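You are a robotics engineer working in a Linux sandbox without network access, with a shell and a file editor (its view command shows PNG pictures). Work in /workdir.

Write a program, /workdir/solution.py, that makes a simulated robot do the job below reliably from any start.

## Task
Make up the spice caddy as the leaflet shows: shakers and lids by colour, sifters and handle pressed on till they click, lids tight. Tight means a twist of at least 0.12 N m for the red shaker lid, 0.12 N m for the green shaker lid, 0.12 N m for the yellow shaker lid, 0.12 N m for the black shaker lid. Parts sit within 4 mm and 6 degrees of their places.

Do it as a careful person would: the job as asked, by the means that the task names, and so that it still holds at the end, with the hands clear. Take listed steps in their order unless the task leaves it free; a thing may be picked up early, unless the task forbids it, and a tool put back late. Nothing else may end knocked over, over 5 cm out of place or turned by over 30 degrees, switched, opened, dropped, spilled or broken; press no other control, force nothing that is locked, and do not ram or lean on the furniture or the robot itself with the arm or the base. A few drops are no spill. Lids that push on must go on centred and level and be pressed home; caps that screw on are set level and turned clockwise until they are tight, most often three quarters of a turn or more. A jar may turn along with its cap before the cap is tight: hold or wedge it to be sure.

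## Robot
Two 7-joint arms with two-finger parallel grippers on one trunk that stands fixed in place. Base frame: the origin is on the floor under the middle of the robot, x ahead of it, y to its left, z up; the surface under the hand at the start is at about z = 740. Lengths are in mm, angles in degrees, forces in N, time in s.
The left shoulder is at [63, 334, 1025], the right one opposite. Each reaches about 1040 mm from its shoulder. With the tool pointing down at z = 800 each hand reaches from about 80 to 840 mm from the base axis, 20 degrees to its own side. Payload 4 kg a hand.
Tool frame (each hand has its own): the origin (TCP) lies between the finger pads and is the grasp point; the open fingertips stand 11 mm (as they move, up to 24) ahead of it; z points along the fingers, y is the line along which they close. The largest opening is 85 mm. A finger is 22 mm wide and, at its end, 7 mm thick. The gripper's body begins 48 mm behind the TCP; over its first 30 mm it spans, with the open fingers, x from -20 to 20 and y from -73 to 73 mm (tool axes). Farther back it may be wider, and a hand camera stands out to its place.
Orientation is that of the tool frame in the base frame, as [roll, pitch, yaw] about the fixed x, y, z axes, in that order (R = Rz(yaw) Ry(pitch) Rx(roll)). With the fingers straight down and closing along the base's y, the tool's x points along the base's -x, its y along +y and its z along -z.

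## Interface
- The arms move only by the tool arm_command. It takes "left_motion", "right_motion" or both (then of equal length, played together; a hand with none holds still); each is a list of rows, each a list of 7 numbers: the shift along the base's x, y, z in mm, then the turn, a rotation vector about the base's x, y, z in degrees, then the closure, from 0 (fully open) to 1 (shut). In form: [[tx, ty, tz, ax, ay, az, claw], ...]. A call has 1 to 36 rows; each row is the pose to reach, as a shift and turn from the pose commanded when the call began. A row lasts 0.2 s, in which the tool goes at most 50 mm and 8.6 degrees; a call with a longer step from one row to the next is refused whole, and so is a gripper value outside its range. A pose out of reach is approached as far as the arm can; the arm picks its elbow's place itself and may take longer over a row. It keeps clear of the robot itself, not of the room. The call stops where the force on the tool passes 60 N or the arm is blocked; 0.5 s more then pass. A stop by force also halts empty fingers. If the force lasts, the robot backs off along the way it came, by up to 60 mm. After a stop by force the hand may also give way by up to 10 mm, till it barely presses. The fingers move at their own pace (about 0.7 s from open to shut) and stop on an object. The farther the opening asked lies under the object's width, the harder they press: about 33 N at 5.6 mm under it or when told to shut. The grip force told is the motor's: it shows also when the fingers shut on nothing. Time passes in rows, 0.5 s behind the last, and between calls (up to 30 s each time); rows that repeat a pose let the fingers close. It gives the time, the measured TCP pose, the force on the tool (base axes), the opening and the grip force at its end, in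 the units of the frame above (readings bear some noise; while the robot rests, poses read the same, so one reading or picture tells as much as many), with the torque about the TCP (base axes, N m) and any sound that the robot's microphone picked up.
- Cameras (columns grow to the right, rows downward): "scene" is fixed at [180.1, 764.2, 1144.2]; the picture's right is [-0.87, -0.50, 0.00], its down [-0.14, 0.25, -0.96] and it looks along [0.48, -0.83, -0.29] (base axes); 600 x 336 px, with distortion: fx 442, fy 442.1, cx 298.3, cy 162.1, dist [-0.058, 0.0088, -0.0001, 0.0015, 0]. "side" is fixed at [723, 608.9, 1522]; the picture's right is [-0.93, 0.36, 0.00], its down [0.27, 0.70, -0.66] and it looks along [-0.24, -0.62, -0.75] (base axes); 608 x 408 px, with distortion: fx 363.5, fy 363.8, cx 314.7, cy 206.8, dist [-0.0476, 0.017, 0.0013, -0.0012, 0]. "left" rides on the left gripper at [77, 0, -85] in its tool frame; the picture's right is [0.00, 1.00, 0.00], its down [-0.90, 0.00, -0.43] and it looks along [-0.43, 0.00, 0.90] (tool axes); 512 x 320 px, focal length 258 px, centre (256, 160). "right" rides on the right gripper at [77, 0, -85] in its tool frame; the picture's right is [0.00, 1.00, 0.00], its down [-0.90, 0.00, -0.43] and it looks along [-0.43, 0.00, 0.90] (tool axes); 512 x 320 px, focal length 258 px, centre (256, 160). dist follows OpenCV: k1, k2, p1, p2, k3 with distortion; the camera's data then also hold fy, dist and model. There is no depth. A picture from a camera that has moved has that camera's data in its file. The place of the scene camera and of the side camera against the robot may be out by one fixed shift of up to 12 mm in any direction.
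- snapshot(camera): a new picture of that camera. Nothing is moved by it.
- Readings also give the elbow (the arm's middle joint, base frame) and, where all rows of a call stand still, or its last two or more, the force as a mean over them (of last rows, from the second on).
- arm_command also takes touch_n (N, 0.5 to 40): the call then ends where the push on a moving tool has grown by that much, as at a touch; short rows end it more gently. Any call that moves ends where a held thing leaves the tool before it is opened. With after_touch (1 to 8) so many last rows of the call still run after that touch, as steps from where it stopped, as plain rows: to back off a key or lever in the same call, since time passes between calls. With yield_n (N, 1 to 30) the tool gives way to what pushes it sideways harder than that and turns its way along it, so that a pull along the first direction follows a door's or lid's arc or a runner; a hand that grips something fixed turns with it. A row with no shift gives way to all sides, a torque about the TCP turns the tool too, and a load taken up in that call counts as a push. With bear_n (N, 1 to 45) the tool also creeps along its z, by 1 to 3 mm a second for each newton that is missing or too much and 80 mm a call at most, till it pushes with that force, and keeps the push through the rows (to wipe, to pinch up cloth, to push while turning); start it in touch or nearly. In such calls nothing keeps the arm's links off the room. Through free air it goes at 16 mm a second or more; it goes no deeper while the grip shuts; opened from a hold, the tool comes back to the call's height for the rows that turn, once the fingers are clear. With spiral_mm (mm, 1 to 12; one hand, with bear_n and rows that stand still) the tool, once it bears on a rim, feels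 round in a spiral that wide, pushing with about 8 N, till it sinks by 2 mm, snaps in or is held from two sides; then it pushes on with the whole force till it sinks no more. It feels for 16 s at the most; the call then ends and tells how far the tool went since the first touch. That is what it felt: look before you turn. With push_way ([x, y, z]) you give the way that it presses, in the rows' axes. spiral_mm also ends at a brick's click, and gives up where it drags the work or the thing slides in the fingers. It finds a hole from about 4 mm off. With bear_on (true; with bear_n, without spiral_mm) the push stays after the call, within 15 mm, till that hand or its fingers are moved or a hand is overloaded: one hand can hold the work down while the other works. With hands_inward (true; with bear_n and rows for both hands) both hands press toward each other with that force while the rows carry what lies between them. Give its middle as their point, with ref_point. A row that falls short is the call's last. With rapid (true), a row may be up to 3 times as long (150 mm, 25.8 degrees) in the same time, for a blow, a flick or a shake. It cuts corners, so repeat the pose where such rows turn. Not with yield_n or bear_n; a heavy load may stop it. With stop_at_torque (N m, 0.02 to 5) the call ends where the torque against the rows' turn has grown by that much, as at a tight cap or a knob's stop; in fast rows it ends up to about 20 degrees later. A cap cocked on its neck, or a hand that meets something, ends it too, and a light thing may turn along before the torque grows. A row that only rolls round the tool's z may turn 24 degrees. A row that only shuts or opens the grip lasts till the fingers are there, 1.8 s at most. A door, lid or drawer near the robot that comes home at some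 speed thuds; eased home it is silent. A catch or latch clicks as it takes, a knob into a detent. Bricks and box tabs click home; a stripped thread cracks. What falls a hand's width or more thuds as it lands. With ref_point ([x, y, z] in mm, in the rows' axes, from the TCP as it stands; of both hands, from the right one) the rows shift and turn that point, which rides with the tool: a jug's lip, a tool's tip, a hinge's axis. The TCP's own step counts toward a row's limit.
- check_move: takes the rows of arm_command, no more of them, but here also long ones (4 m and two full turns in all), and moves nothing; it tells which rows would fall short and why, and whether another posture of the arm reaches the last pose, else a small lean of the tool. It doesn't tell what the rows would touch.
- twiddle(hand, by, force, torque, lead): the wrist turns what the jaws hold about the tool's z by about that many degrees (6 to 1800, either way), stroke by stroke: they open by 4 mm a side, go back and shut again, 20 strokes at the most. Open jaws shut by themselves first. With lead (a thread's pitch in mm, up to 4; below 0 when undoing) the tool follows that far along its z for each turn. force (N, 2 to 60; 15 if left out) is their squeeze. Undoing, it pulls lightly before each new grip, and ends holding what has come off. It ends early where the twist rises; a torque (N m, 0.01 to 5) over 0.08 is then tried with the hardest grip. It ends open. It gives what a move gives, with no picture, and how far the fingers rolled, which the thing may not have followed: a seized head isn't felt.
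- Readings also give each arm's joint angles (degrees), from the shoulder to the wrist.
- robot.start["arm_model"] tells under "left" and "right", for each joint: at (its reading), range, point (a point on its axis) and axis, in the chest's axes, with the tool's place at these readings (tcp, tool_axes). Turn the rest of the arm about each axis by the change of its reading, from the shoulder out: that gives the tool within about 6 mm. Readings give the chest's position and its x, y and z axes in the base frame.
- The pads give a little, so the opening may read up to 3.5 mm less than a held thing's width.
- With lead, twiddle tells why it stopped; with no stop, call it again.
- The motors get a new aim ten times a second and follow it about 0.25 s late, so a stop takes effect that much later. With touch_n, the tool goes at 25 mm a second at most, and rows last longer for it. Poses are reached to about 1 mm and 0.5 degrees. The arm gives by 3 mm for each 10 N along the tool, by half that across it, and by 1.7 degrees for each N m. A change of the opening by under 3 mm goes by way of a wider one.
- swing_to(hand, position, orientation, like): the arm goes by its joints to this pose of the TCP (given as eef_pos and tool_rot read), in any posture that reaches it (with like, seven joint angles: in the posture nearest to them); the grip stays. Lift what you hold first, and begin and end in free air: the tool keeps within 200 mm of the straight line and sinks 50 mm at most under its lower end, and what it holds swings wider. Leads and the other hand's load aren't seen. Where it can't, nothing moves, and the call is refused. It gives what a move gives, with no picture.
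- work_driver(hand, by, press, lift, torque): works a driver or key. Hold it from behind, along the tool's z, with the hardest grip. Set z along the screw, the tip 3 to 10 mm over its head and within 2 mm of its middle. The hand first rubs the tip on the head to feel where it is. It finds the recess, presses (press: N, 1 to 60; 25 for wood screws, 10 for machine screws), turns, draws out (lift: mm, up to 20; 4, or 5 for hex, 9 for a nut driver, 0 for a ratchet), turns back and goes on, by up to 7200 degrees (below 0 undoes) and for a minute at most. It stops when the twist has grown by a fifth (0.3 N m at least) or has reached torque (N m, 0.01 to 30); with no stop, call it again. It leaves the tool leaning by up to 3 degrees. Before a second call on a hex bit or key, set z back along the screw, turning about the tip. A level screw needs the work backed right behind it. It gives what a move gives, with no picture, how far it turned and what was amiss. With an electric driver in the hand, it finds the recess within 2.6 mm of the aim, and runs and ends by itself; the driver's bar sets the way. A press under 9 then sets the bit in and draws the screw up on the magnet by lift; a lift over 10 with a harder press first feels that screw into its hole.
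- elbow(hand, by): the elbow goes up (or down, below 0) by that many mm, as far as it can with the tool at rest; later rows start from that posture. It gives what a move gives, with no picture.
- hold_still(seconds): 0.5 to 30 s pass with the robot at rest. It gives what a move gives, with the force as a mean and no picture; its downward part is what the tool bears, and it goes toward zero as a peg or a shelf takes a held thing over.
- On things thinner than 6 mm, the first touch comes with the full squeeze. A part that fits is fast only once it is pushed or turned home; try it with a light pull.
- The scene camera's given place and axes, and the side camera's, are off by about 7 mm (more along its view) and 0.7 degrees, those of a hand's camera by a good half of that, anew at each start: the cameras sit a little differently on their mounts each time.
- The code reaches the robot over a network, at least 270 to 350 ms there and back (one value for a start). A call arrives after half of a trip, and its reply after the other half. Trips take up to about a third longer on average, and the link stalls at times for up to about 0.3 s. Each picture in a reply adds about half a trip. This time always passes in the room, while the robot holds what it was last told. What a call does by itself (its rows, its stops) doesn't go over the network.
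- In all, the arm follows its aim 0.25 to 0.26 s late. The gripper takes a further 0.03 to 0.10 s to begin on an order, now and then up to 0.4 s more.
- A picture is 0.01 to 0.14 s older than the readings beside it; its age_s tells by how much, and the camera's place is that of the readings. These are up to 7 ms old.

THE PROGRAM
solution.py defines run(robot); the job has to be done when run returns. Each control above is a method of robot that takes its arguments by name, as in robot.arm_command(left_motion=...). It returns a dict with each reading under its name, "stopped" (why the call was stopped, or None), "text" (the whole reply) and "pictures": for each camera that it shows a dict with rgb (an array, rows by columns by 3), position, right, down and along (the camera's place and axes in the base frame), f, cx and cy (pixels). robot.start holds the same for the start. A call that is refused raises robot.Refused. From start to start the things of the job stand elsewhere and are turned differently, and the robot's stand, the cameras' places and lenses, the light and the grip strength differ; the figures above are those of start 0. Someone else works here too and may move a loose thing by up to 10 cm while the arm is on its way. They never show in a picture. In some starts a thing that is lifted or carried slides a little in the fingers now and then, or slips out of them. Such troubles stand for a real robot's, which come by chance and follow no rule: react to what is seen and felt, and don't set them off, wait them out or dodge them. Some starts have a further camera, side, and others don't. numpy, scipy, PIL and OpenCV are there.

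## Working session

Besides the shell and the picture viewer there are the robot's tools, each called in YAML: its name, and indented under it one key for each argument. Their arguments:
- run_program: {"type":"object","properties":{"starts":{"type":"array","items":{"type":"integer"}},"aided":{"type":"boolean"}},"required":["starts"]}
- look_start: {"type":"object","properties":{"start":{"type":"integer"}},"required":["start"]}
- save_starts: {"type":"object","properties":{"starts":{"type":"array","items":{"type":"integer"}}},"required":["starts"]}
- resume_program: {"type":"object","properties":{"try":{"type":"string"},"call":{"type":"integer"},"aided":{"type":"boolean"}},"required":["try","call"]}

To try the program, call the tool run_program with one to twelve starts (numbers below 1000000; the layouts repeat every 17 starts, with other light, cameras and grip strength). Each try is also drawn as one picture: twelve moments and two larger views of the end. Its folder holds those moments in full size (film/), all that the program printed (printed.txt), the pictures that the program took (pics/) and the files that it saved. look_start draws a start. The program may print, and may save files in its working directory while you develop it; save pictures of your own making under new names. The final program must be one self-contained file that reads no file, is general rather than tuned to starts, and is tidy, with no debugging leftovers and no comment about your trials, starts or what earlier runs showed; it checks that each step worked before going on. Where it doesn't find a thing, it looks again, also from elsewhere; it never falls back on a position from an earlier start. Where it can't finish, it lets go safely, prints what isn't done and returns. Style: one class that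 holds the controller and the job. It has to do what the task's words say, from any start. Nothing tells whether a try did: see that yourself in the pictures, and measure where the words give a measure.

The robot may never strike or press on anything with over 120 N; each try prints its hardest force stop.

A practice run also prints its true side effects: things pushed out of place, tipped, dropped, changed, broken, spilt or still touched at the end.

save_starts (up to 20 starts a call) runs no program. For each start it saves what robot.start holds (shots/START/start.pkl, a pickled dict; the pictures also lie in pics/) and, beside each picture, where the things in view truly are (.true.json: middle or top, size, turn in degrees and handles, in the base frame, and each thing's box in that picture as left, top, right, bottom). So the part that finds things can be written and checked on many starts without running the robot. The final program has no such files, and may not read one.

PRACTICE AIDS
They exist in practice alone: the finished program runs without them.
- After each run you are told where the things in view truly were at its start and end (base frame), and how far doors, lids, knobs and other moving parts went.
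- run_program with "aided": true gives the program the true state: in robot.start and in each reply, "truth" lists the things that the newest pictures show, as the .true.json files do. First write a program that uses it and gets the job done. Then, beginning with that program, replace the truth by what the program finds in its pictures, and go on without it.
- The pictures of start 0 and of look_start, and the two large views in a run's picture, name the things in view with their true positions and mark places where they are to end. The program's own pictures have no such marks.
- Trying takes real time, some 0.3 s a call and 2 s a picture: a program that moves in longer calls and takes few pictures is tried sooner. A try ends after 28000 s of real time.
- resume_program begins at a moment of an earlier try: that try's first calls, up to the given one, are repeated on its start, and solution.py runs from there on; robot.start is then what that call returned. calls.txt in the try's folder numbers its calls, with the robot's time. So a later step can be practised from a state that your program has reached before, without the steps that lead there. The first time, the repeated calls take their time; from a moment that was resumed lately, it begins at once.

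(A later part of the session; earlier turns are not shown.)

```bash
cd /workdir && cat > ih.py <<'EOF'
import re,glob,ast,sys,numpy as np,collections
S=collections.defaultdict(list)
for f in sorted(glob.glob(f'runs/{sys.argv[1]}_*/log.txt')):
    for l in open(f):
        m=re.match(r'\d+ (\d+) (in_hand|settle) (\w+) (\w+) .* s(\S+) r\S+ (?:ERR(\[.*?\]) tilt (\d+)/(\d+))? ?(?:tool (\[.*?\]))? ?d (\[.*?\]) (.*)',l)
        if not m: continue
        e=np.array(ast.literal_eval(m[6] or '[0,0,0]')); d=np.array(ast.literal_eval(m[10])); s=float(m[5]); rot=np.abs(ast.literal_eval(m[11])).max()
        S[m[2],m[3]].append((s,np.hypot(*e[:2])))
        if abs(e).max()>2.5 or (m[2]=='in_hand' and (abs(d).max()>2 or rot>2.5)) or s<.5 or abs(int(m[7] or 0)-int(m[8] or 0))>3:
            print(f.split('/')[1][9:],m[1],m[2],m[3],m[4],'s',s,'err',e.tolist(),f'tilt {m[7]}/{m[8]}','d',d.tolist(),m[11])
for k,a in S.items(): a=np.array(a); print(k,len(a),'sup',np.percentile(a[:,0],[2,10,50]).round(2),'err',np.percentile(a[:,1],[50,90,98]).round(1))
EOF
python3 ih.py 009 | sed 's/, /,/g' | cut -c1-130 | awk '{k=$1" "$3" "$4" "$5; if(c[k]++<4)print}'
```

```text
34 122 in_hand shaker yellow s 0.85 err [0.5,-0.2,0.5] tilt 0/0 d [-0.4,0.2,6.9] [-0.0,-0.4,0.0]
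34 176 in_hand sifter None s 0.99 err [0.5,0.6,1.0] tilt 3/1 d [1.5,-0.2,-1.8] [0.0,2.8,0.0]
34 330 settle handle None s 0.53 err [-3.7,-1.7,-13.5] tilt 1/0 d [-1.0,-0.5,0.0] 0.0
34 333 settle handle None s 0.4 err [-4.0,-1.7,-13.5] tilt 1/0 d [-0.7,0.0,0.0] 0.0
34 336 in_hand handle None s 0.46 err [-3.7,-1.2,-12.6] tilt 0/0 d [0.6,0.7,-0.3] [-0.0,-0.0,-0.0]
34 341 in_hand handle None s 0.56 err [-2.5,-2.3,-12.0] tilt 0/1 d [1.2,-0.4,-0.4] [0.0,0.1,-0.0]
34 341 settle caddy None s 0.25 err [-4.0,-2.0,-48.0] tilt 0/1 d [-0.8,0.3,0.0] -0.7
34 346 settle caddy None s 0.24 err [23.6,13.7,-84.0] tilt 0/1 d [0.9,3.7,0.0] -0.4
34 351 in_hand handle None s 0.55 err [-0.8,-2.7,-12.4] tilt 0/0 d [-0.9,0.2,-0.2] [0.0,-0.3,0.0]
36 176 in_hand sifter None s 0.94 err [1.0,0.7,1.5] tilt 3/1 d [1.9,0.1,-2.1] [0.0,3.1,0.0]
37 176 in_hand sifter None s 0.97 err [0.6,1.2,2.0] tilt 3/1 d [1.9,0.0,-2.1] [-0.0,3.1,0.0]
37 376 settle handle None s 0.58 err [-8.2,-0.9,-2.2] tilt 83/88 d [-8.6,5.4,0.5] -3.2
37 379 settle handle None s 0.53 err [1.1,-2.0,-2.4] tilt 84/88 d [9.4,-3.4,0.2] 1.8
37 416 in_hand handle None s 0.88 err [-0.1,1.0,2.7] tilt 0/1 d [0.2,-0.1,-1.1] [-0.0,-0.1,-0.0]
37 425 in_hand handle None s 0.86 err [-0.2,1.2,2.6] tilt 0/0 d [-0.1,-0.0,-0.3] [0.0,-0.0,0.0]
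37 425 settle caddy None s 0.43 err [-0.4,0.7,-0.0] tilt 0/0 d [-0.3,0.4,-0.0] -0.1
37 434 in_hand handle None s 0.8 err [-0.2,0.6,3.4] tilt 0/0 d [-0.0,-0.0,0.1] [0.0,0.0,0.0]
37 434 settle caddy None s 0.43 err [0.0,0.7,0.0] tilt 0/0 d [0.0,0.3,0.0] -0.1
37 443 in_hand handle None s 0.79 err [-1.0,0.3,3.3] tilt 0/0 d [-0.1,-0.0,-0.1] [0.0,-0.0,0.0]
37 443 settle caddy None s 0.43 err [-0.2,0.1,0.0] tilt 0/0 d [-0.1,-0.1,-0.0] -0.0
38 192 in_hand sifter None s 0.96 err [0.4,-0.2,2.0] tilt 3/0 d [1.2,0.2,-1.6] [0.0,2.9,-0.0]
39 352 settle handle None s 0.54 err [-3.7,-1.8,-13.5] tilt 1/0 d [-6.7,-2.0,0.0] -0.0
39 355 settle handle None s 0.44 err [-4.4,-1.6,-13.4] tilt 0/0 d [0.0,-0.1,0.1] 0.0
39 358 in_hand handle None s 0.57 err [-2.7,-1.9,-12.6] tilt 1/0 d [0.7,-0.0,0.2] [0.1,-0.3,0.0]
39 363 in_hand handle None s 0.45 err [-1.6,-2.5,-12.3] tilt 0/1 d [0.7,0.0,-0.7] [0.0,0.4,0.0]
39 363 settle caddy None s 0.15 err [3.6,0.6,-47.0] tilt 0/1 d [5.4,3.5,-0.0] 0.9
39 368 settle caddy None s 0.23 err [30.3,2.6,-82.0] tilt 0/0 d [3.5,-1.5,-0.0] 3.2
39 373 in_hand handle None s 0.44 err [-1.6,-2.9,-12.5] tilt 1/0 d [-1.4,-0.4,0.1] [0.1,-1.0,0.0]
42 114 in_hand shaker green s 0.8 err [0.0,-0.2,0.2] tilt 0/0 d [-0.1,-0.1,4.5] [-0.0,-0.1,-0.0]
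42 130 in_hand shaker yellow s 0.85 err [-0.1,0.0,0.9] tilt 0/1 d [0.1,0.3,4.7] [-0.0,-0.0,0.0]
42 166 in_hand sifter None s 0.8 err [-0.4,-1.1,0.9] tilt 0/0 d [0.3,0.2,-4.5] [0.0,-0.2,-0.0]
42 240 in_hand sifter None s 0.96 err [-0.1,0.1,-0.5] tilt 0/0 d [0.6,-0.0,-4.5] [-0.0,-0.4,-0.0]
42 245 in_hand sifter None s 1.0 err [0.8,-0.4,-0.3] tilt 9/8 d [-1.3,0.0,-0.4] [0.0,-8.8,0.0]
42 395 settle handle None s 0.46 err [-4.7,-1.9,-13.5] tilt 1/0 d [-3.8,-2.0,0.0] -0.0
42 398 settle handle None s 0.37 err [-5.3,-2.3,-13.4] tilt 2/0 d [0.4,0.1,0.1] -0.0
42 401 in_hand handle None s 0.43 err [-4.6,-2.5,-12.4] tilt 2/0 d [1.0,0.2,-0.3] [-0.0,0.5,-0.0]
42 404 in_hand handle None s 0.5 err [-3.1,-4.0,-11.0] tilt 3/1 d [6.3,-0.6,-1.4] [0.1,2.7,-0.0]
42 404 settle caddy None s 0.22 err [-1.4,-6.4,-46.0] tilt 0/1 d [4.1,1.0,-0.0] 1.8
42 409 settle caddy None s 0.17 err [-1.2,-33.4,-82.0] tilt 0/1 d [-1.9,4.2,-0.0] 1.1
42 414 in_hand handle None s 0.76 err [-0.2,-0.1,-0.3] tilt 0/1 d [4.9,-0.1,-10.5] [-0.0,-0.3,-0.0]
44 320 settle lid black s 0.1 err [33.7,-41.3,0.5] tilt 0/0 d [-3.0,-5.5,-0.0] 0.0
44 408 settle handle None s 0.65 err [-4.0,-3.5,-13.5] tilt 1/0 d [-5.0,-2.1,0.1] 0.0
44 411 settle handle None s 0.49 err [-3.7,-3.2,-13.4] tilt 1/0 d [-0.1,0.3,0.0] 0.0
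44 414 in_hand handle None s 0.56 err [-3.4,-3.1,-11.9] tilt 1/0 d [0.3,0.6,-0.6] [0.0,0.2,-0.0]
44 417 in_hand handle None s 0.62 err [-4.5,-4.6,-8.7] tilt 6/1 d [7.1,-0.3,-4.1] [0.0,5.9,0.0]
44 417 settle caddy None s 0.3 err [-6.4,-8.4,-47.0] tilt 0/1 d [-1.0,-2.8,-0.0] -0.2
44 422 settle caddy None s 0.11 err [91.3,-31.7,-80.0] tilt 0/0 d [-3.8,4.0,0.0] 1.0
44 426 in_hand handle None s 0.72 err [-0.4,-0.4,-1.2] tilt 0/1 d [10.4,-0.7,-7.8] [-0.0,0.2,-0.0]
47 158 in_hand sifter None s 0.91 err [0.5,1.0,1.9] tilt 3/0 d [1.9,-0.1,-2.3] [0.0,3.1,-0.0]
47 172 in_hand sifter None s 0.97 err [0.2,0.5,1.6] tilt 3/0 d [1.2,-0.1,-1.5] [-0.0,2.6,0.0]
47 175 in_hand sifter None s 0.98 err [0.1,0.1,-0.1] tilt 3/3 d [-1.1,-0.0,1.6] [-0.0,-3.0,0.0]
47 192 in_hand sifter None s 0.98 err [-0.5,0.0,1.0] tilt 2/0 d [0.6,-0.0,-0.8] [-0.0,2.7,0.0]
47 345 settle handle None s 0.3 err [-33.4,-66.3,41.5] tilt 1/92 d [-1.4,-4.5,0.0] -0.0
47 354 settle handle None s 0.41 err [55.2,-49.5,-25.1] tilt 93/92 d [1.0,11.9,0.1] 0.8
47 365 settle handle None s 0.21 err [-5.6,24.4,-24.5] tilt 89/96 d [3.6,-3.9,0.1] -6.2
47 374 settle handle None s 0.4 err [0.3,13.7,-19.8] tilt 92/92 d [0.9,-13.1,0.3] -7.3
49 121 in_hand shaker yellow s 0.63 err [1.3,0.1,10.0] tilt 7/0 d [-3.2,-0.1,8.0] [-0.0,-6.6,0.0]
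50 156 in_hand shaker yellow s 0.67 err [-0.2,-0.6,-0.5] tilt 0/0 d [-0.0,0.2,2.8] [0.0,-0.0,-0.0]
50 218 settle sifter None s 0.05 err [-3.7,66.7,0.5] tilt 0/0 d [-3.4,6.3,-0.0] -0.0
50 355 settle handle None s 0.38 err [3.2,1.8,1.6] tilt 84/88 d [-5.6,-3.4,-0.0] 3.5
50 370 in_hand handle None s 0.82 err [-0.8,1.1,1.7] tilt 84/88 d [-0.2,0.1,0.8] [-0.0,-0.4,0.0]
50 375 in_hand handle None s 0.26 err [-0.3,-2.3,-1.2] tilt 0/3 d [0.5,-0.2,-0.4] [0.0,0.2,-0.0]
50 384 in_hand handle None s 0.32 err [-1.8,-0.9,-2.5] tilt 0/4 d [2.0,-0.4,-0.4] [0.0,0.4,-0.0]
50 384 settle caddy None s 0.23 err [-3.8,-2.7,0.0] tilt 0/0 d [-4.1,-2.6,-0.0] 0.0
50 393 in_hand handle None s 0.27 err [-1.7,-0.9,-0.8] tilt 0/4 d [-0.6,-0.4,-0.1] [0.0,-0.1,-0.0]
50 393 settle caddy None s 0.23 err [-3.6,-2.7,0.0] tilt 0/0 d [-4.0,-2.7,-0.0] -0.1
50 402 settle caddy None s 0.27 err [-3.9,-2.7,0.0] tilt 0/0 d [-4.0,-2.7,-0.0] -0.3
50 418 settle handle None s 0.16 err [-32.9,52.0,59.5] tilt 0/88 d [2.0,-5.0,-0.0] -0.0
50 427 settle handle None s 0.68 err [0.8,-0.9,4.7] tilt 91/88 d [-4.1,-8.5,-0.2] 1.6
50 430 settle handle None s 0.57 err [1.5,-1.7,4.2] tilt 91/88 d [0.8,-0.7,-0.9] -0.2
50 438 settle caddy None s 0.43 err [0.5,-0.1,0.0] tilt 0/0 d [0.1,-0.0,0.0] 1.0
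('settle','caddy') 216 sup [0.23 0.66 0.91] err [0.5 1.  9.4]
('settle','shaker') 82 sup [0.61 0.69 0.78] err [0.4 0.6 0.8]
('in_hand','shaker') 81 sup [0.65 0.73 0.85] err [0.4 0.7 0.8]
('settle','sifter') 77 sup [0.75 0.79 0.88] err [0.5 0.8 1. ]
('in_hand','sifter') 83 sup [0.73 0.78 0.88] err [0.6 1.  1.3]
('settle','lid') 87 sup [0.58 0.66 0.75] err [0.4 0.8 1. ]
('in_hand','lid') 117 sup [0.78 0.84 0.92] err [0.6 1.  1.2]
('settle','handle') 46 sup [0.2  0.34 0.66] err [  1.9  20.2 101.4]
('in_hand','handle') 51 sup [0.27 0.44 0.77] err [1.  4.6 5.4]
```

```bash
cd /workdir && cat build.sh && wc -l src/* && cat src/a_head.py src/b_geo.py
```

```text
cd /workdir/src; if [ "$1" = final ]; then cat a_head.py b_geo.py c_vis.py d_arm.py e_job.py > ../solution.py; else cat a_head.py b_geo.py c_vis.py d_arm.py e_job.py z_dev.py > ../solution.py; fi; cd ..; python3 -m py_compile solution.py && wc -l solution.py
   67 src/a_head.py
   97 src/b_geo.py
  394 src/c_vis.py
  148 src/d_arm.py
  599 src/e_job.py
   80 src/z_dev.py
 1385 total
"""Makes up the spice caddy: shakers, sifters, lids, then the handle.

Lengths are in mm, angles in degrees, forces in N. Everything is found with the
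two hand cameras, which are first calibrated against the caddy's top face.
"""
from types import SimpleNamespace as Record

import cv2
import numpy as np
from scipy import ndimage
from scipy.spatial.transform import Rotation

X, Y, UP = np.eye(3)
TABLE = 740.0
TRAY_FLOOR, TRAY_RIM = 4.0, 12.0
CADDY_HALF, CADDY_HEIGHT = 90.0, 34.0
POCKETS = {"red": (-46, 46), "green": (-46, -46), "yellow": (46, 46), "black": (46, -46)}
TRAY_HALVES = {"long": (95, 160), "square": (100, 100)}
HEIGHT = {"caddy": CADDY_HEIGHT, "tray": TRAY_RIM, "shaker": 88.0, "sifter": 11.0, "lid": 25.0, "handle": 145.0}
SPICE_SPAN = 5.3, 60.0
CAPS = ("sifter", "lid")
SEAT = {"shaker": 8.0, "sifter": 88.5, "lid": 78.5, "handle": 12.0}  # of a fitted part's foot, over the table
BLOCK_PLACE, BLOCK_HALF, BLOCK_HEIGHT = 115.0, 20.0, 28.0  # the handle's stand on the long tray
RADIUS = {"shaker": 23.0, "sifter": 19.0, "lid": 23.5, "handle": 15.0}

SIDE = {"left": 1, "right": -1}
SHOULDER = {hand: np.array([60, 330 * side, 1025.0]) for hand, side in SIDE.items()}
UPPER_ARM, FOREARM, WRIST_TO_TCP = 420.8, 314.5, 309.5
WIDE = 85.0
PARKING = {"left": (400.0, 480.0, 980.0), "right": (400.0, -340.0, 980.0)}
SCAN = {"left": ((40, 0), (200, 0), (360, 0), (500, 0)), "right": ((-40, 0), (-190, 0), (-340, 0), (-350, 22))}  # y, lean
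CAMERA_PLACE = np.array([77.0, 0, -85])
CAMERA_AXES = Rotation.from_euler("zy", (90, -25.4), degrees=True).as_matrix()

# Turned parts, as (radius, height over the foot).
PROFILE = {
    "sifter": np.array([(18.9, 0), (18.9, 10.6)], float),
    "lid": np.array([(23.3, 0), (23.3, 24.6)], float),
    "handle": np.array([(5.7, 0), (5.7, 21.9), (11.1, 22), (11, 26.3), (7.8, 34.8), (7.8, 108), (13.7, 116.3),
                        (14.8, 120.5), (14.8, 132), (14.5, 138), (7.5, 144.5), (0, 145)], float),
}

# Colours as (log red/green, log green/blue, log brightness) over the table's: mean and spread.
SHADES = {
    "table": ((0, 0, -0.1), (0.06, 0.11, 0.7)),
    "wood": ((0.14, 0.02, -0.5), (0.05, 0.12, 0.4)),
    "steel": ((-0.17, -0.32, 0.2), (0.07, 0.09, 0.9)),
    "white": ((-0.18, -0.31, 0.55), (0.06, 0.08, 0.3)),
    "red": ((0.85, -0.22, -0.6), (0.3, 0.15, 0.6)),
    "green": ((-0.68, 0.22, -0.65), (0.2, 0.2, 0.6)),
    "yellow": ((0.02, 0.75, -0.3), (0.1, 0.25, 0.6)),
    "black": ((-0.15, -0.34, -1.1), (0.08, 0.1, 0.45)),
    "red spice": ((0.45, -0.13, -0.75), (0.2, 0.12, 0.4)),
    "green spice": ((-0.25, 0.04, -0.62), (0.07, 0.1, 0.35)),
    "yellow spice": ((-0.12, -0.05, -0.1), (0.045, 0.09, 0.35)),
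    "black spice": ((-0.11, -0.21, -0.95), (0.06, 0.08, 0.3)),
}

BELIEF = {"shaker": 0.3, "sifter": 0.42, "lid": 0.38, "handle": 0.25}  # the least rating of a thing that is there
# Where a standing thing is pinched: (height over its foot, distance from the fingertips, cost).
PINCHES = {"shaker": [(61, 22, 0)], "sifter": [(7, 5, 0)], "lid": [(12, 5, 0), (16, 5, 2)], "handle": [(122, 8, 0)]}
NUDGES = np.array([(0, 0, 0), (0, 0, 0), (1.2, 0, 0), (-1.2, 0, 0)])  # of a part that misses its seat, in tool axes
TRIES = 3

# The plan of the table that searches and free-room maps are laid out on.
CELL = 2.0
PLAN = np.stack(np.meshgrid(np.arange(250, 1000, CELL), np.arange(-760, 760, CELL), indexing="ij"), -1)


# ---------------------------------------------------------------- geometry

def unit(v):
    v = np.asarray(v, float)
    return v / np.maximum(np.linalg.norm(v, axis=-1, keepdims=True), 1e-9)


def spin(rotvec):
    return Rotation.from_rotvec(rotvec, degrees=True).as_matrix()


def rotvec(rot):
    return Rotation.from_matrix(rot).as_rotvec(degrees=True)


def heading(v):
    return np.degrees(np.arctan2(v[1], v[0]))


def wrap(turn, period=360.0):
    return (turn + period / 2) % period - period / 2


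def angle(a, b):
    return np.degrees(np.arctan2(np.linalg.norm(np.cross(a, b)), np.dot(a, b)))


def swing(a, b):
    """The shortest turn that takes direction a to direction b, as a rotation vector."""
    return unit(np.cross(a, b)) * angle(a, b)


def lattice(*axes):
    return np.stack(np.meshgrid(*axes, indexing="ij"), -1).reshape(-1, len(axes)).astype(float)


def line(centre, half, n):
    """Points and tangents of a straight edge."""
    return centre + np.outer((np.arange(n) + 0.5) / n * 2 - 1, half), np.tile(unit(half), (n, 1))


def circle(radius, z, n, centre=(0, 0)):
    """Points and tangents of a level circle."""
    a = np.arange(n) * 2 * np.pi / n
    out = np.stack([np.cos(a), np.sin(a), 0 * a], 1)
    return out * radius + [*centre, z], np.cross(UP, out)


def rectangle(half_x, half_y, z, n, centre=(0, 0), share=0.88):
    """Points and tangents of a level rectangle, without its corners."""
    t, one = ((np.arange(n) + 0.5) / n * 2 - 1) * share, np.ones(n)
    sides = np.concatenate([np.stack(s, 1) for s in ((t, -one), (one, t), (-t, one), (-one, -t))])
    points = np.c_[sides * (half_x, half_y) + centre, np.full(4 * n, z)]
    return points, np.repeat([X, Y, -X, -Y], n, 0)


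def joined(parts):
    return tuple(np.concatenate(column) for column in zip(*parts))


def thing(kind, colour, pos, rot=np.eye(3)):
    """A thing's frame lies in the middle of its foot, with z along its height."""
    return Record(kind=kind, colour=colour, pos=np.array(pos, float), rot=rot, support=0.0, rating=0.0)


def placed(item, points):
    return item.pos + np.asarray(points, float) @ item.rot.T


def moved(item, pos, rot, **changes):
    return Record(**{**vars(item), "pos": pos, "rot": rot, **changes})


def middle(item):
    return placed(item, UP * HEIGHT[item.kind] / 2)


def lies(item):
    return abs(item.rot[2, 2]) < 0.7


def girth(item):
    """A thing's width where the fingers take it."""
    return 16.0 if item.kind == "handle" and lies(item) else 2 * RADIUS[item.kind]


def hull(item):
    """Points that enclose a thing."""
    if item.kind == "shaker":
        return placed(item, lattice((-23, 23), (-23, 23), (0, HEIGHT["shaker"])))
    if item.kind == "tray":
        return placed(item, lattice(*np.outer(TRAY_HALVES[item.colour], (-1, 1)), (0, TRAY_RIM)))
    if item.kind == "caddy":
        return placed(item, lattice((-CADDY_HALF, CADDY_HALF), (-CADDY_HALF, CADDY_HALF), (0, CADDY_HEIGHT)))
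    return placed(item, np.concatenate([circle(r, z, 12)[0] for r, z in PROFILE[item.kind]]))
```

```bash
cd /workdir && cat src/d_arm.py
```

```text
# ---------------------------------------------------------------- arms and free room

def down(yaw, lean=0.0):
    """The tool pointing down; a lean tips the fingers toward the side that the camera is not on."""
    return spin(UP * yaw) @ spin(Y * -lean) @ np.diag([-1.0, 1, -1])


def posture(hand, pos, rot):
    """With the elbow up: the span from shoulder to wrist, the forearm's twist, and the wrist's bend and roll."""
    wrist = pos - WRIST_TO_TCP * rot[:, 2] - SHOULDER[hand]
    span, way = np.linalg.norm(wrist), unit(wrist)
    along = (UPPER_ARM ** 2 - FOREARM ** 2 + span ** 2) / (2 * span)
    elbow = way * along + unit(UP - way * way[2]) * np.sqrt(max(UPPER_ARM ** 2 - along ** 2, 0))
    forearm = unit(wrist - elbow)
    hinge = np.cross(forearm, rot[:, 2])
    return Record(span=span, twist=angle(np.cross(UP, way), hinge), bend=angle(forearm, rot[:, 2]),
                  roll=heading(-(hinge @ rot)[1::-1]), wrist=wrist + SHOULDER[hand])


def reachable(hand, pos, rot, stretch=714.0):
    """Whether the arm takes this pose in comfort, and stays under the shelf over the back of the table."""
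    arm = posture(hand, pos, rot)
    return (320 < arm.span < stretch and arm.twist < 65 + arm.bend and 18 < arm.bend < 108 and abs(arm.roll) < 155
            and (arm.wrist[0] < 640 or arm.wrist[2] < 1255))


def strain(hand, pos, rot):
    """A cost that grows as the wrist nears the end of its roll, or its straight position."""
    arm = posture(hand, pos, rot)
    return (arm.roll / 110) ** 4 + max(40 - arm.bend, 0) / 10


def raised(hand, pos, rot, level):
    """The pose lifted to a level, and drawn toward the shoulder if the arm needs that."""
    pos = np.array([*pos[:2], level])
    for _ in range(20):
        if posture(hand, pos, rot).span < 722:
            break
        pos += 3 * unit((SHOULDER[hand] - pos) * (1, 1, 0))
    return pos, rot


def path(hand, start, goal, pace, eased=True):
    """The poses of a straight move, pace mm apart; the wrist rolls the way round that its joint allows."""
    (here, now), (pos, rot) = start, goal
    tilt = swing(now[:, 2], rot[:, 2])
    roll = heading(((spin(tilt) @ now).T @ rot)[:, 0])
    roll += 360 * round((posture(hand, *goal).roll - posture(hand, *start).roll - roll) / 360)
    count = int(max(np.linalg.norm(pos - here) / pace, np.hypot(roll, np.linalg.norm(tilt)) / 8)) + 1
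    speeds = np.convolve(np.ones(count), np.ones(3 if eased else 1))
    return [(here + share * (pos - here), spin(tilt * share) @ spin(now[:, 2] * roll * share) @ now)
            for share in np.cumsum(speeds) / speeds.sum()]


def within_reach(hand, target, height, rot):
    """A pose that points at the target from so high above it, leaning as much as the reach asks for."""
    for lean in range(0, 46, 3):
        turn = spin(unit(np.cross(target - SHOULDER[hand], UP)) * lean)
        pos = target - turn @ rot[:, 2] * height / abs(turn @ rot[:, 2])[2]
        if reachable(hand, pos, turn @ rot):
            return pos, turn @ rot
    return None


def tip_lead(opening):
    """How far the fingertips stand ahead of the TCP."""
    return 10.6 + 57 * (np.sqrt(1 - ((opening / 2 - 5) / 57) ** 2) - 0.753)


def hand_points(opening):
    """Points on the fingers, the gripper's body and the camera, in the tool frame."""
    half, tip, knuckle = opening / 2, tip_lead(opening), 53 + 0.235 * opening
    pads = [lattice((-11, -4, 4, 11), np.outer((-1, 1), (half, half + 4, half + 8 + back / 6)).ravel(), [tip - back])
            for back in (0, 7, 15, 26, 38)]
    knuckles = lattice((-18, 0, 18), np.outer((-1, 1), np.linspace(half + 4, knuckle, 5)).ravel(), tip - np.r_[42, 65, 90])
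    body = [circle(38 + h / 40, -h, 12)[0] for h in (90, 130, 200, 290)]
    return np.concatenate([*pads, knuckles, *body, lattice((-20, 0, 20), (-20, 0, 20), [-48]),
                           lattice((-55, -40), (-25, 0, 25), (-78, -122)), lattice((62, 81, 100), (-15, 15), (-80, -118)),
                           lattice((50, 80), (-46, -15, 15, 46), (-130, -168))])


def resting_tilt(slant):
    """How a thing held at this slant to the tool can be set down: upright, on its side or upside down."""
    return 0 if slant < 53 else 90 if slant < 143 else 180


def grasp_choices(item, floor):
    """Ways to take a thing, as (TCP, tool's turn, cost); those that help to stand it upright cost less."""
    axis, lead = item.rot[:, 2], tip_lead(girth(item))
    if lies(item):
        yaws = heading(axis) + np.r_[0, 180]
        pinches = {"shaker": (40, 50), "handle": range(45, 106, 5)}.get(item.kind, [HEIGHT[item.kind] / 2])
        pinches = [(placed(item, UP * along), 7 if item.kind == "handle" else 14, abs(along - 80) / 8) for along in pinches]
    else:
        yaws = heading(item.rot[:, 0]) + np.arange(0, 360, 90 if item.kind == "shaker" else 15)
        pinches = [(middle(item) + UP * (z - HEIGHT[item.kind] / 2), depth, cost) for z, depth, cost in PINCHES[item.kind]]
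    choices = []
    for yaw in yaws:
        for lean in range(-48, 49, 8):
            rot = down(yaw, lean)
            slant = angle(-rot[:, 2], axis)
            effort = resting_tilt(slant) / 4.5 + (abs(lean) + abs(slant - resting_tilt(slant))) / 8 + 4 * (slant > 3)
            effort += 5 * (lies(item) and rot[2, 0] < -0.3)  # the camera would hang low over the table
            for point, depth, cost in pinches:
                pos = point - rot @ (-np.clip(lean / 5, -6, 6) * (item.kind != "shaker"), 0, lead - depth)
                lowest = pos[2] + lead * rot[2, 2] - 11 * abs(rot[2, 0])
                choices.append((pos + UP * max(floor + 2 - lowest, 0), rot, effort + cost))
    return sorted(choices, key=lambda choice: choice[2])


def solids(item):
    """A thing as prisms in its own frame: (centre, half sizes, radius of the upright edges)."""
    def drum(radius, low, high):
        return (0, 0, (low + high) / 2), (radius, radius, (high - low) / 2), radius

    if item.kind == "caddy":
        return [((0, 0, CADDY_HEIGHT / 2), (CADDY_HALF, CADDY_HALF, CADDY_HEIGHT / 2), 0)]
    if item.kind == "shaker":
        return [((0, 0, 35), (23, 23, 35), 3), drum(21, 70, HEIGHT["shaker"])]
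    if item.kind == "handle":
        return [drum(6, 0, 22), drum(11, 22, 31), drum(8, 31, 112), drum(15, 112, HEIGHT["handle"])]
    if item.kind == "tray":
        (x, y), z = TRAY_HALVES[item.colour], TRAY_RIM / 2
        rims = [part for s in (-1, 1) for part in (((s * (x - 3), 0, z), (3, y, z), 0), ((0, s * (y - 3), z), (x, 3, z), 0))]
        block = (0, -BLOCK_PLACE, BLOCK_HEIGHT / 2), (BLOCK_HALF, BLOCK_HALF, BLOCK_HEIGHT / 2), 0
        return rims + [block] * (item.colour == "long")
    return [drum(RADIUS[item.kind], 0, HEIGHT[item.kind])]


def gaps(points, items):
    """Each point's distance from the nearest of the things; below 0 inside one."""
    def outside(a, b):
        return np.hypot(np.maximum(a, 0), np.maximum(b, 0)) + np.minimum(np.maximum(a, b), 0)

    least = np.full(points.shape[:-1], 1000.0)
    for item in items:
        local = (points - item.pos) @ item.rot
        for centre, half, radius in solids(item):
            over = abs(local - centre) - half
            least = np.minimum(least, outside(outside(over[..., 0] + radius, over[..., 1] + radius) - radius, over[..., 2]))
    return least


def on_plan(plan, points):
    cells = np.moveaxis((points[..., :2] - PLAN[0, 0]) / CELL, -1, 0)
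    return ndimage.map_coordinates(plan, cells, order=1, mode="nearest")
```

```bash
cd /workdir && sed -n 1,400p src/e_job.py
```

```text
# ---------------------------------------------------------------- the job

class CaddyMaker:
    """Makes up the caddy with one hand at a time. A step that goes wrong raises RuntimeError and is tried again."""

    def __init__(self, robot):
        self.robot = robot
        self.state = robot.start
        self.hand = "left"  # the hand at work; the other one is parked
        self.aim = self.pose()  # the pose that it was last told to take
        self.opening = WIDE
        self.held = None  # the thing in it, in the tool frame
        self.mount = {hand: np.zeros(6) for hand in SIDE}
        self.tone = {hand: np.zeros(3, np.float32) for hand in SIDE}
        self.caddy = None
        self.trays = []
        self.loose = []
        self.fitted = []  # (kind, colour of the pocket)
        self.depth = np.full(PLAN.shape[:2], -1000.0)

    # ------------------------------------------------------------ moving

    def pose(self):
        rot = Rotation.from_euler("xyz", self.state[f"{self.hand}_tool_rot"], degrees=True).as_matrix()
        return np.array(self.state[f"{self.hand}_eef_pos"], float), rot

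    def width(self):
        return self.state[f"{self.hand}_grip_width"]

    def command(self, poses, **options):
        """Plays the poses as rows and keeps track of the aim; returns whether a touch ended them."""
        start, facing = self.aim
        rows = [np.r_[pos - start, rotvec(rot @ facing.T), 1 - self.opening / WIDE].tolist() for pos, rot in poses]
        self.state = self.robot.arm_command(**{f"{self.hand}_motion": rows}, **options)
        stopped = self.state["stopped"] or ""
        touched = "as was asked" in stopped
        (pos, rot), (here, now) = poses[-1], self.pose()
        if touched:
            way = unit(pos - start)
            pos = start + way * ((here - start) @ way)
        miss = np.linalg.norm(here - pos)
        trust = 1.0 if miss > 4 or (stopped and not touched) else 0.15
        self.aim = pos + trust * (here - pos), spin(trust * rotvec(now @ rot.T)) @ rot
        if stopped and not touched:
            raise RuntimeError(f"the {self.hand} hand {stopped}")
        if miss > 12:
            raise RuntimeError(f"the {self.hand} hand fell short of its aim")
        return touched

    def grip(self, opening):
        self.opening = min(opening, WIDE)
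        self.command([self.aim] * 2)

    def move(self, pos, rot, pace=40.0, touch=None):
        """Goes straight to a pose, by pace mm a row. With touch, returns whether that force ended the move."""
        poses = path(self.hand, self.aim, (pos, rot), pace, eased=not touch) + [(pos, rot)] * 2
        options = {"touch_n": touch} if touch else {}
        return any(self.command(poses[first:first + 36], **options) for first in range(0, len(poses), 36))

    def lower(self, pos, rot, pace=5.0):
        """Goes down through what should be free air."""
        if self.move(pos, rot, pace, touch=6):
            self.rise(20)
            raise RuntimeError(f"the {self.hand} hand met something on its way down")

    def rise(self, height, pace=15.0):
        self.move(*raised(self.hand, *self.aim, self.aim[0][2] + height), pace)

    def body(self, opening):
        """Points on the hand and on what it holds, in the tool frame."""
        return hand_points(opening) if self.held is None else np.r_[hand_points(self.width()), hull(self.held)]

    def travel(self, pos, rot, opening=None):
        """Goes to a pose by way of the lowest level that clears everything."""
        points = self.body(max(self.width(), opening or 0))
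        for level in np.arange(max(self.aim[0][2], pos[2]), 1100, 8):
            ends = raised(self.hand, *self.aim, level), raised(self.hand, pos, rot, level)
            swept = np.array([p + points @ r.T for p, r in path(self.hand, *ends, pace=15, eased=False)])
            if level > 1000 or (swept[..., 2].min() > TABLE + 10 and self.room(swept) > 8):
                break
        if level > self.aim[0][2] + 2:
            self.move(*ends[0])
        self.opening = opening or self.opening
        self.move(*ends[1])
        if level > pos[2] + 35:
            self.move(pos + UP * 25, rot)
        if level > pos[2] + 2:
            self.lower(pos, rot)

    def unfold(self):
        """Swings both arms into the elbow-up posture that all later moves keep."""
        for hand in ("right", "left"):
            self.state = self.robot.swing_to(hand=hand, position=[430, 320 * SIDE[hand], 980],
                                             orientation=[180, 0, -90 * SIDE[hand]], like=[0, 20, 0, 100, 0, 60, 90])
        self.aim = self.pose()

    def park(self):
        self.travel(np.array(PARKING[self.hand]), down(90 * SIDE[self.hand]), opening=WIDE)

    def use(self, hand):
        if hand != self.hand:
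            self.park()
            self.hand = hand
            self.aim = self.pose()

    # ------------------------------------------------------------ what stands where

    def seat(self, kind, colour=None):
        """A part as it sits in the finished caddy."""
        xy = (0, 0) if kind == "handle" else POCKETS[colour]
        return thing(kind, colour, placed(self.caddy, (*xy, SEAT[kind])), self.caddy.rot)

    def parts(self):
        return [self.seat(*part) for part in self.fitted]

    def things(self):
        return ([self.caddy] + self.parts() if self.caddy else []) + self.trays + self.loose

    def room(self, points):
        """The least distance of the points from the things and from what stands round the table."""
        depth = on_plan(self.depth, points)
        over = (points[..., 2] - TABLE - 100 - 2 * np.maximum(depth, 0)) / 2
        near = [item for item in self.things() if np.linalg.norm(points - item.pos, axis=-1).min() < 230]
        return min(gaps(points, near).min(), np.maximum(-depth, over).min())

    def floor(self, pos):
        """The height of what a thing at this place rests on."""
        on_tray = any((abs((pos - tray.pos) @ tray.rot)[:2] < TRAY_HALVES[tray.colour]).all() for tray in self.trays)
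        return TABLE + TRAY_FLOOR * on_tray

    def grounded(self, item):
        """The thing resting on the table or a tray; the handle may also stand in its block or lean on it."""
        drop = 0 if item.kind == "handle" else hull(item)[:, 2].min() - self.floor(middle(item))
        return moved(item, item.pos - UP * drop, item.rot)

    def replace(self, old, new):
        self.loose = [item for item in self.loose if item is not old] + [new] * (new is not None)
        return new

    def carried(self):
        tcp, tool = self.pose()
        return moved(self.held, tcp + tool @ self.held.pos, tool @ self.held.rot)

    def note_held(self, item):
        tcp, tool = self.pose()
        self.held = moved(item, (item.pos - tcp) @ tool, tool.T @ item.rot)

    def slant(self):
        """The angle between the tool and the axis of the thing that it holds."""
        return angle(self.held.rot[:, 2], -UP)

    # ------------------------------------------------------------ looking

    def look(self):
        picture = self.robot.snapshot(camera=self.hand)["pictures"][self.hand]
        view = make_view(picture, *self.pose(), self.width(), self.mount[self.hand])
        view.tones -= self.tone[self.hand]
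        return view

    def look_from(self, target, height, yaws):
        """Pictures of a place from above, with the hand turned to each of those yaws that it can take."""
        views = []
        for yaw in yaws:
            pose = within_reach(self.hand, np.array([*target[:2], TABLE + 30]), height, down(yaw * SIDE[self.hand]))
            if pose:
                self.travel(*pose, opening=WIDE if self.held is None else None)
                views.append(self.look())
        return views

    def scan(self):
        """Pictures of the hand's half of the table."""
        side, views = SIDE[self.hand], []
        for y, lean in SCAN[self.hand]:
            self.travel(np.array([600, y, 980.0]), down(90 * side, lean), opening=WIDE)
            views.append(self.look())
        return views

    def calibrate(self, views):
        """Finds the camera's true place on the hand from views of the caddy; returns the views put right."""
        for yaw, height in ((50, 155), (120, 100), (190, 125), (260, 100)):
            views = views + self.look_from(self.caddy.pos, height, [yaw])
        found = moved(self.caddy, self.caddy.pos, self.caddy.rot, mount=self.mount[self.hand])
        for reach in (14.0, 4.0):
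            found = fit(seeing(views, found), found, (10, 10, 0, 0, 0, 5), reach, mount=found.mount)
        if found.support < 0.6:
            raise RuntimeError(f"the {self.hand} camera does not agree with the caddy's outline")
        self.caddy, self.mount[self.hand] = found, found.mount
        return [mounted(view, found.mount) for view in views]

    def survey(self):
        """Finds the caddy, the trays, the free table and all the parts."""
        scans = {}
        for hand in ("left", "right"):
            self.use(hand)
            scans[hand] = self.scan()
            tone = table_tone(scans[hand])
            self.tone[hand] += tone
            for view in scans[hand]:
                view.tones -= tone
        everywhere = np.ones(PLAN.shape[:2], bool)
        found = [item for views in scans.values() for item in search(views, "caddy", None, everywhere, 2)]
        if not found:
            raise RuntimeError("the caddy is not to be seen")
        self.caddy, self.trays, self.loose, views = max(found, key=lambda item: item.rating), [], [], []
        for hand in ("left", "right"):
            self.use(hand)
            views += self.calibrate(scans[hand])
        for shape in TRAY_HALVES:
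            free = ~np.any([footprint(item, 40) for item in self.things()], 0)
            self.trays += [tray for tray in search(views, "tray", shape, free, 2)[:1] if tray.rating > 0.35]
        self.depth = surroundings(views, self.things())
        for kind, colour in [(kind, colour) for kind in ("shaker", "lid") for colour in POCKETS] + [("sifter", None)] * 4:
            self.replace(None, self.spot(views, kind, colour))
        for i, tray in enumerate(self.trays):
            if tray.colour == "long":
                self.trays[i] = tray = with_block(views, tray)
                views += self.look_from(placed(tray, -Y * BLOCK_PLACE), 180, (70, 130))
        self.replace(None, self.spot(views, "handle", None))

    def spot(self, views, kind, colour, but=None):
        """The best match for a loose thing in the views, apart from the things already known; or None."""
        allowed = (self.depth < 0) & ~footprint(self.caddy, 5)
        for item in self.loose:
            if item is not but and (kind == "handle" or item.kind == kind == "sifter"):
                allowed &= ~footprint(item, 2)
        found = search(masked(views, self.parts()), kind, colour, allowed)
        return self.grounded(found[0]) if found and found[0].rating > BELIEF[kind] else None

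    def find_again(self, kind, colour, last=None):
        """Looks round the place where a thing was last, then over the whole table."""
        views = [] if last is None else self.look_from(middle(last), 180, (70, 130))
        found = self.spot(views, kind, colour, but=last) if views else None
        for hand in sorted(SIDE, key=lambda hand: hand != self.hand):
            if found is None:
                self.use(hand)
                views += self.scan()
                found = self.spot(views, kind, colour, but=last)
        if self.replace(last, found) is None:
            raise RuntimeError(f"the {colour or 'loose'} {kind} is not to be seen")
        return found

    def track_caddy(self, views):
        """Brings the caddy's pose up to date from the views, looking again from above if it has gone."""
        def located(views):
            return settle(views, self.caddy, 4.0, blockers=self.parts() + ([self.carried()] if self.held else []))

        found = located(views)
        if found.support < 0.55:
            views = self.look_from(self.caddy.pos, 190, (70, 130))
            self.caddy = (search(views, "caddy", None, self.depth < 0, 2) + [self.caddy])[0]
            found = located(views)
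        if found.support < 0.45:
            raise RuntimeError("the caddy is not to be seen")
        self.caddy = found

    def check_held(self):
        """Takes a picture, measures how the held thing sits in the fingers and returns the picture."""
        if self.width() < 8:
            raise RuntimeError(f"the {self.held.kind} is no longer in the hand")
        view = self.look()
        found = in_hand(view, self.carried())
        if found.support > 0.35:
            self.note_held(found)
        return view

    # ------------------------------------------------------------ taking and setting down

    def plan_grasp(self, item, hands=tuple(SIDE)):
        """The grasp with the most room round the fingers, with little lean and the wrist at ease."""
        best = Record(worth=-np.inf)
        for pos, rot, cost in grasp_choices(item, self.floor(middle(item))):
            if best.worth > 15 - cost:
                break
            for hand in hands:
                if not (reachable(hand, pos, rot, 720) and reachable(hand, pos + UP * 30, rot, 724)):
                    continue
                ease = -cost - strain(hand, pos, rot) - 3 * (hand != self.hand) - max(-SIDE[hand] * pos[1], 0) / 25
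                for gap in (18, 13, 8):
                    if best.worth < ease + gap:
                        opening = girth(item) + gap
                        room = self.room(pos + hand_points(opening) @ rot.T + UP * np.r_[0, 20, 45][:, None, None])
                        worth = ease + 2 * min(room, 7.5) + 3 * min(room - 2, 0)
                        if worth > best.worth:
                            best = Record(hand=hand, pos=pos, rot=rot, opening=opening, room=room, worth=worth)
        return best

    def above(self, plan, top):
        """The planned pose, raised till the fingertips are at that height."""
        tips = tip_lead(plan.opening) * -plan.rot[2, 2] + 11 * abs(plan.rot[2, 0])
        return raised(plan.hand, plan.pos, plan.rot, top + tips)

    def grasp(self, item):
        """Shuts the fingers on a loose thing; looks on the way whether it is still there."""
        for _ in range(4):
            plan = self.plan_grasp(item)
            if plan.worth == -np.inf:
                raise RuntimeError(f"the {item.kind} is out of reach")
            self.use(plan.hand)
            top = max(hull(other)[:, 2].max() for other in self.loose if np.linalg.norm(other.pos - item.pos) < 60)
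            self.travel(*self.above(plan, top + 14), opening=plan.opening)
            seen = settle([self.look()], item, 5.0)
            if seen.support > 0.45:
                item = self.replace(item, seen)
                plan, before = self.plan_grasp(item, [self.hand]), plan
                if plan.worth == -np.inf:
                    continue
                if np.linalg.norm(rotvec(plan.rot @ before.rot.T)) > 12:
                    self.travel(*self.above(plan, top + 14))
                if self.descend_on(item, plan):
                    return
            item = self.find_again(item.kind, item.colour, item)
        raise RuntimeError(f"the fingers do not get round the {item.kind}")

    def descend_on(self, item, plan):
        """Lowers the open fingers round a thing and shuts them; returns whether they hold it."""
        self.opening = plan.opening
        start = self.above(plan, hull(item)[:, 2].max() + 5)
        self.move(*start)
        self.move(plan.pos, plan.rot, pace=3, touch=4)
        if self.aim[0][2] < plan.pos[2] + 2.5:
            seen = settle([self.look()], item, 4.0)
            if seen.support > 0.35 and np.linalg.norm(middle(seen) - middle(item)) < 4:
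                self.grip(0)
                if abs(self.width() - girth(item)) < 3.5:
                    self.replace(item, None)
                    self.note_held(seen)
                    axis = unit(self.held.rot[:, 2] * (1, 0, 1))
                    foot = middle(self.held) * (1, 0, 1) - axis * HEIGHT[item.kind] / 2
                    self.held = moved(seen, foot, np.c_[np.cross(Y, axis), Y, axis])
                    return True
                self.grip(plan.opening)
        self.rise(start[0][2] + 10 - self.aim[0][2])
        return False

    def release(self, rise=50.0):
        """Opens the fingers and draws them up; returns the thing as it was left."""
        item = self.carried()
        self.grip(self.width() + 11)
        self.held = None
        self.rise(rise, pace=12)
        return item

    def holding_pose(self, foot, yaw, tilt=0):
        """The tool's pose, at about this yaw, that puts the held thing's foot there, tilted so far from upright."""
        axis = down(yaw) @ self.held.rot[:, 2]
        rot = spin(unit(swing(axis, UP)) * (angle(axis, UP) - tilt)) @ down(yaw)
        if self.held.kind == "shaker" and not tilt:
            rot = spin(UP * -wrap(heading(rot @ self.held.rot[:, 0]) - yaw, 90)) @ rot
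        return foot - rot @ self.held.pos, rot

    def resting_pose(self, place, yaw):
        """The tool's pose that rests the held thing on the table, as near to upright as it can; and that thing."""
        _, rot = self.holding_pose(place, yaw, resting_tilt(self.slant()))
        item = moved(self.held, rot @ self.held.pos, rot @ self.held.rot)
        pos = place - [*middle(item)[:2], hull(item)[:, 2].min()]
        return pos, rot, moved(item, item.pos + pos, item.rot)

    def resting_place(self):
        """A roomy place on the table, and a yaw, at which the held thing can be set down and taken anew."""
        places = lattice(np.arange(380, 700, 40), SIDE[self.hand] * np.arange(-80, 520, 40), [TABLE])
        room = np.minimum(gaps(places + UP * 6, self.things()), -on_plan(self.depth, places))
        worths = np.minimum(room, 60 + HEIGHT[self.held.kind] / 2) / 4 - np.linalg.norm(places - self.aim[0], axis=1) / 60
        best = Record(worth=-np.inf)
        for worth, place in sorted(zip(worths, places), key=lambda pair: -pair[0])[:12]:
            for yaw in range(0, 360, 30):
                pos, rot, item = self.resting_pose(place, yaw)
                if self.floor(place) == TABLE and all(reachable(self.hand, pos + UP * z, rot, 700) for z in (0, 100)):
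                    ease = worth - strain(self.hand, pos, rot) - np.linalg.norm(rotvec(rot @ self.aim[1].T)) / 60
                    ease += 2 * min(self.room(pos + self.body(0) @ rot.T), 10) + self.plan_grasp(item, [self.hand]).worth
                    if ease > best.worth:
                        best = Record(place=place, yaw=yaw, worth=ease)
        if best.worth == -np.inf:
            raise RuntimeError(f"there is no room to set the {self.held.kind} down")
        return best.place, best.yaw

    def set_down(self):
        """Rests the held thing on free table and returns it."""
        place, yaw = self.resting_place()
        pos, rot, _ = self.resting_pose(place, yaw)
        self.travel(pos + UP * 16, rot)
        self.check_held()
        pos, rot, item = self.resting_pose(place, yaw)
        self.move(pos + UP * 8, rot)
        self.move(pos - UP * 8, rot, pace=1, touch=3)
        self.release()
        return self.replace(None, item)

    def fetch(self, kind, colour=None):
        """Brings a thing into a hand, fit to be put in; one that sits at a slant is set down and taken anew."""
        known = [item for item in self.loose if (item.kind, item.colour) == (kind, colour)]
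        item = max(known or [self.find_again(kind, colour)], key=lambda item: self.plan_grasp(item).worth)
        for _ in range(5):
            self.grasp(item)
            self.rise(28, pace=8)
            self.check_held()
            if self.slant() < (53 if kind == "handle" else 5):
                return
            item = self.set_down()
```

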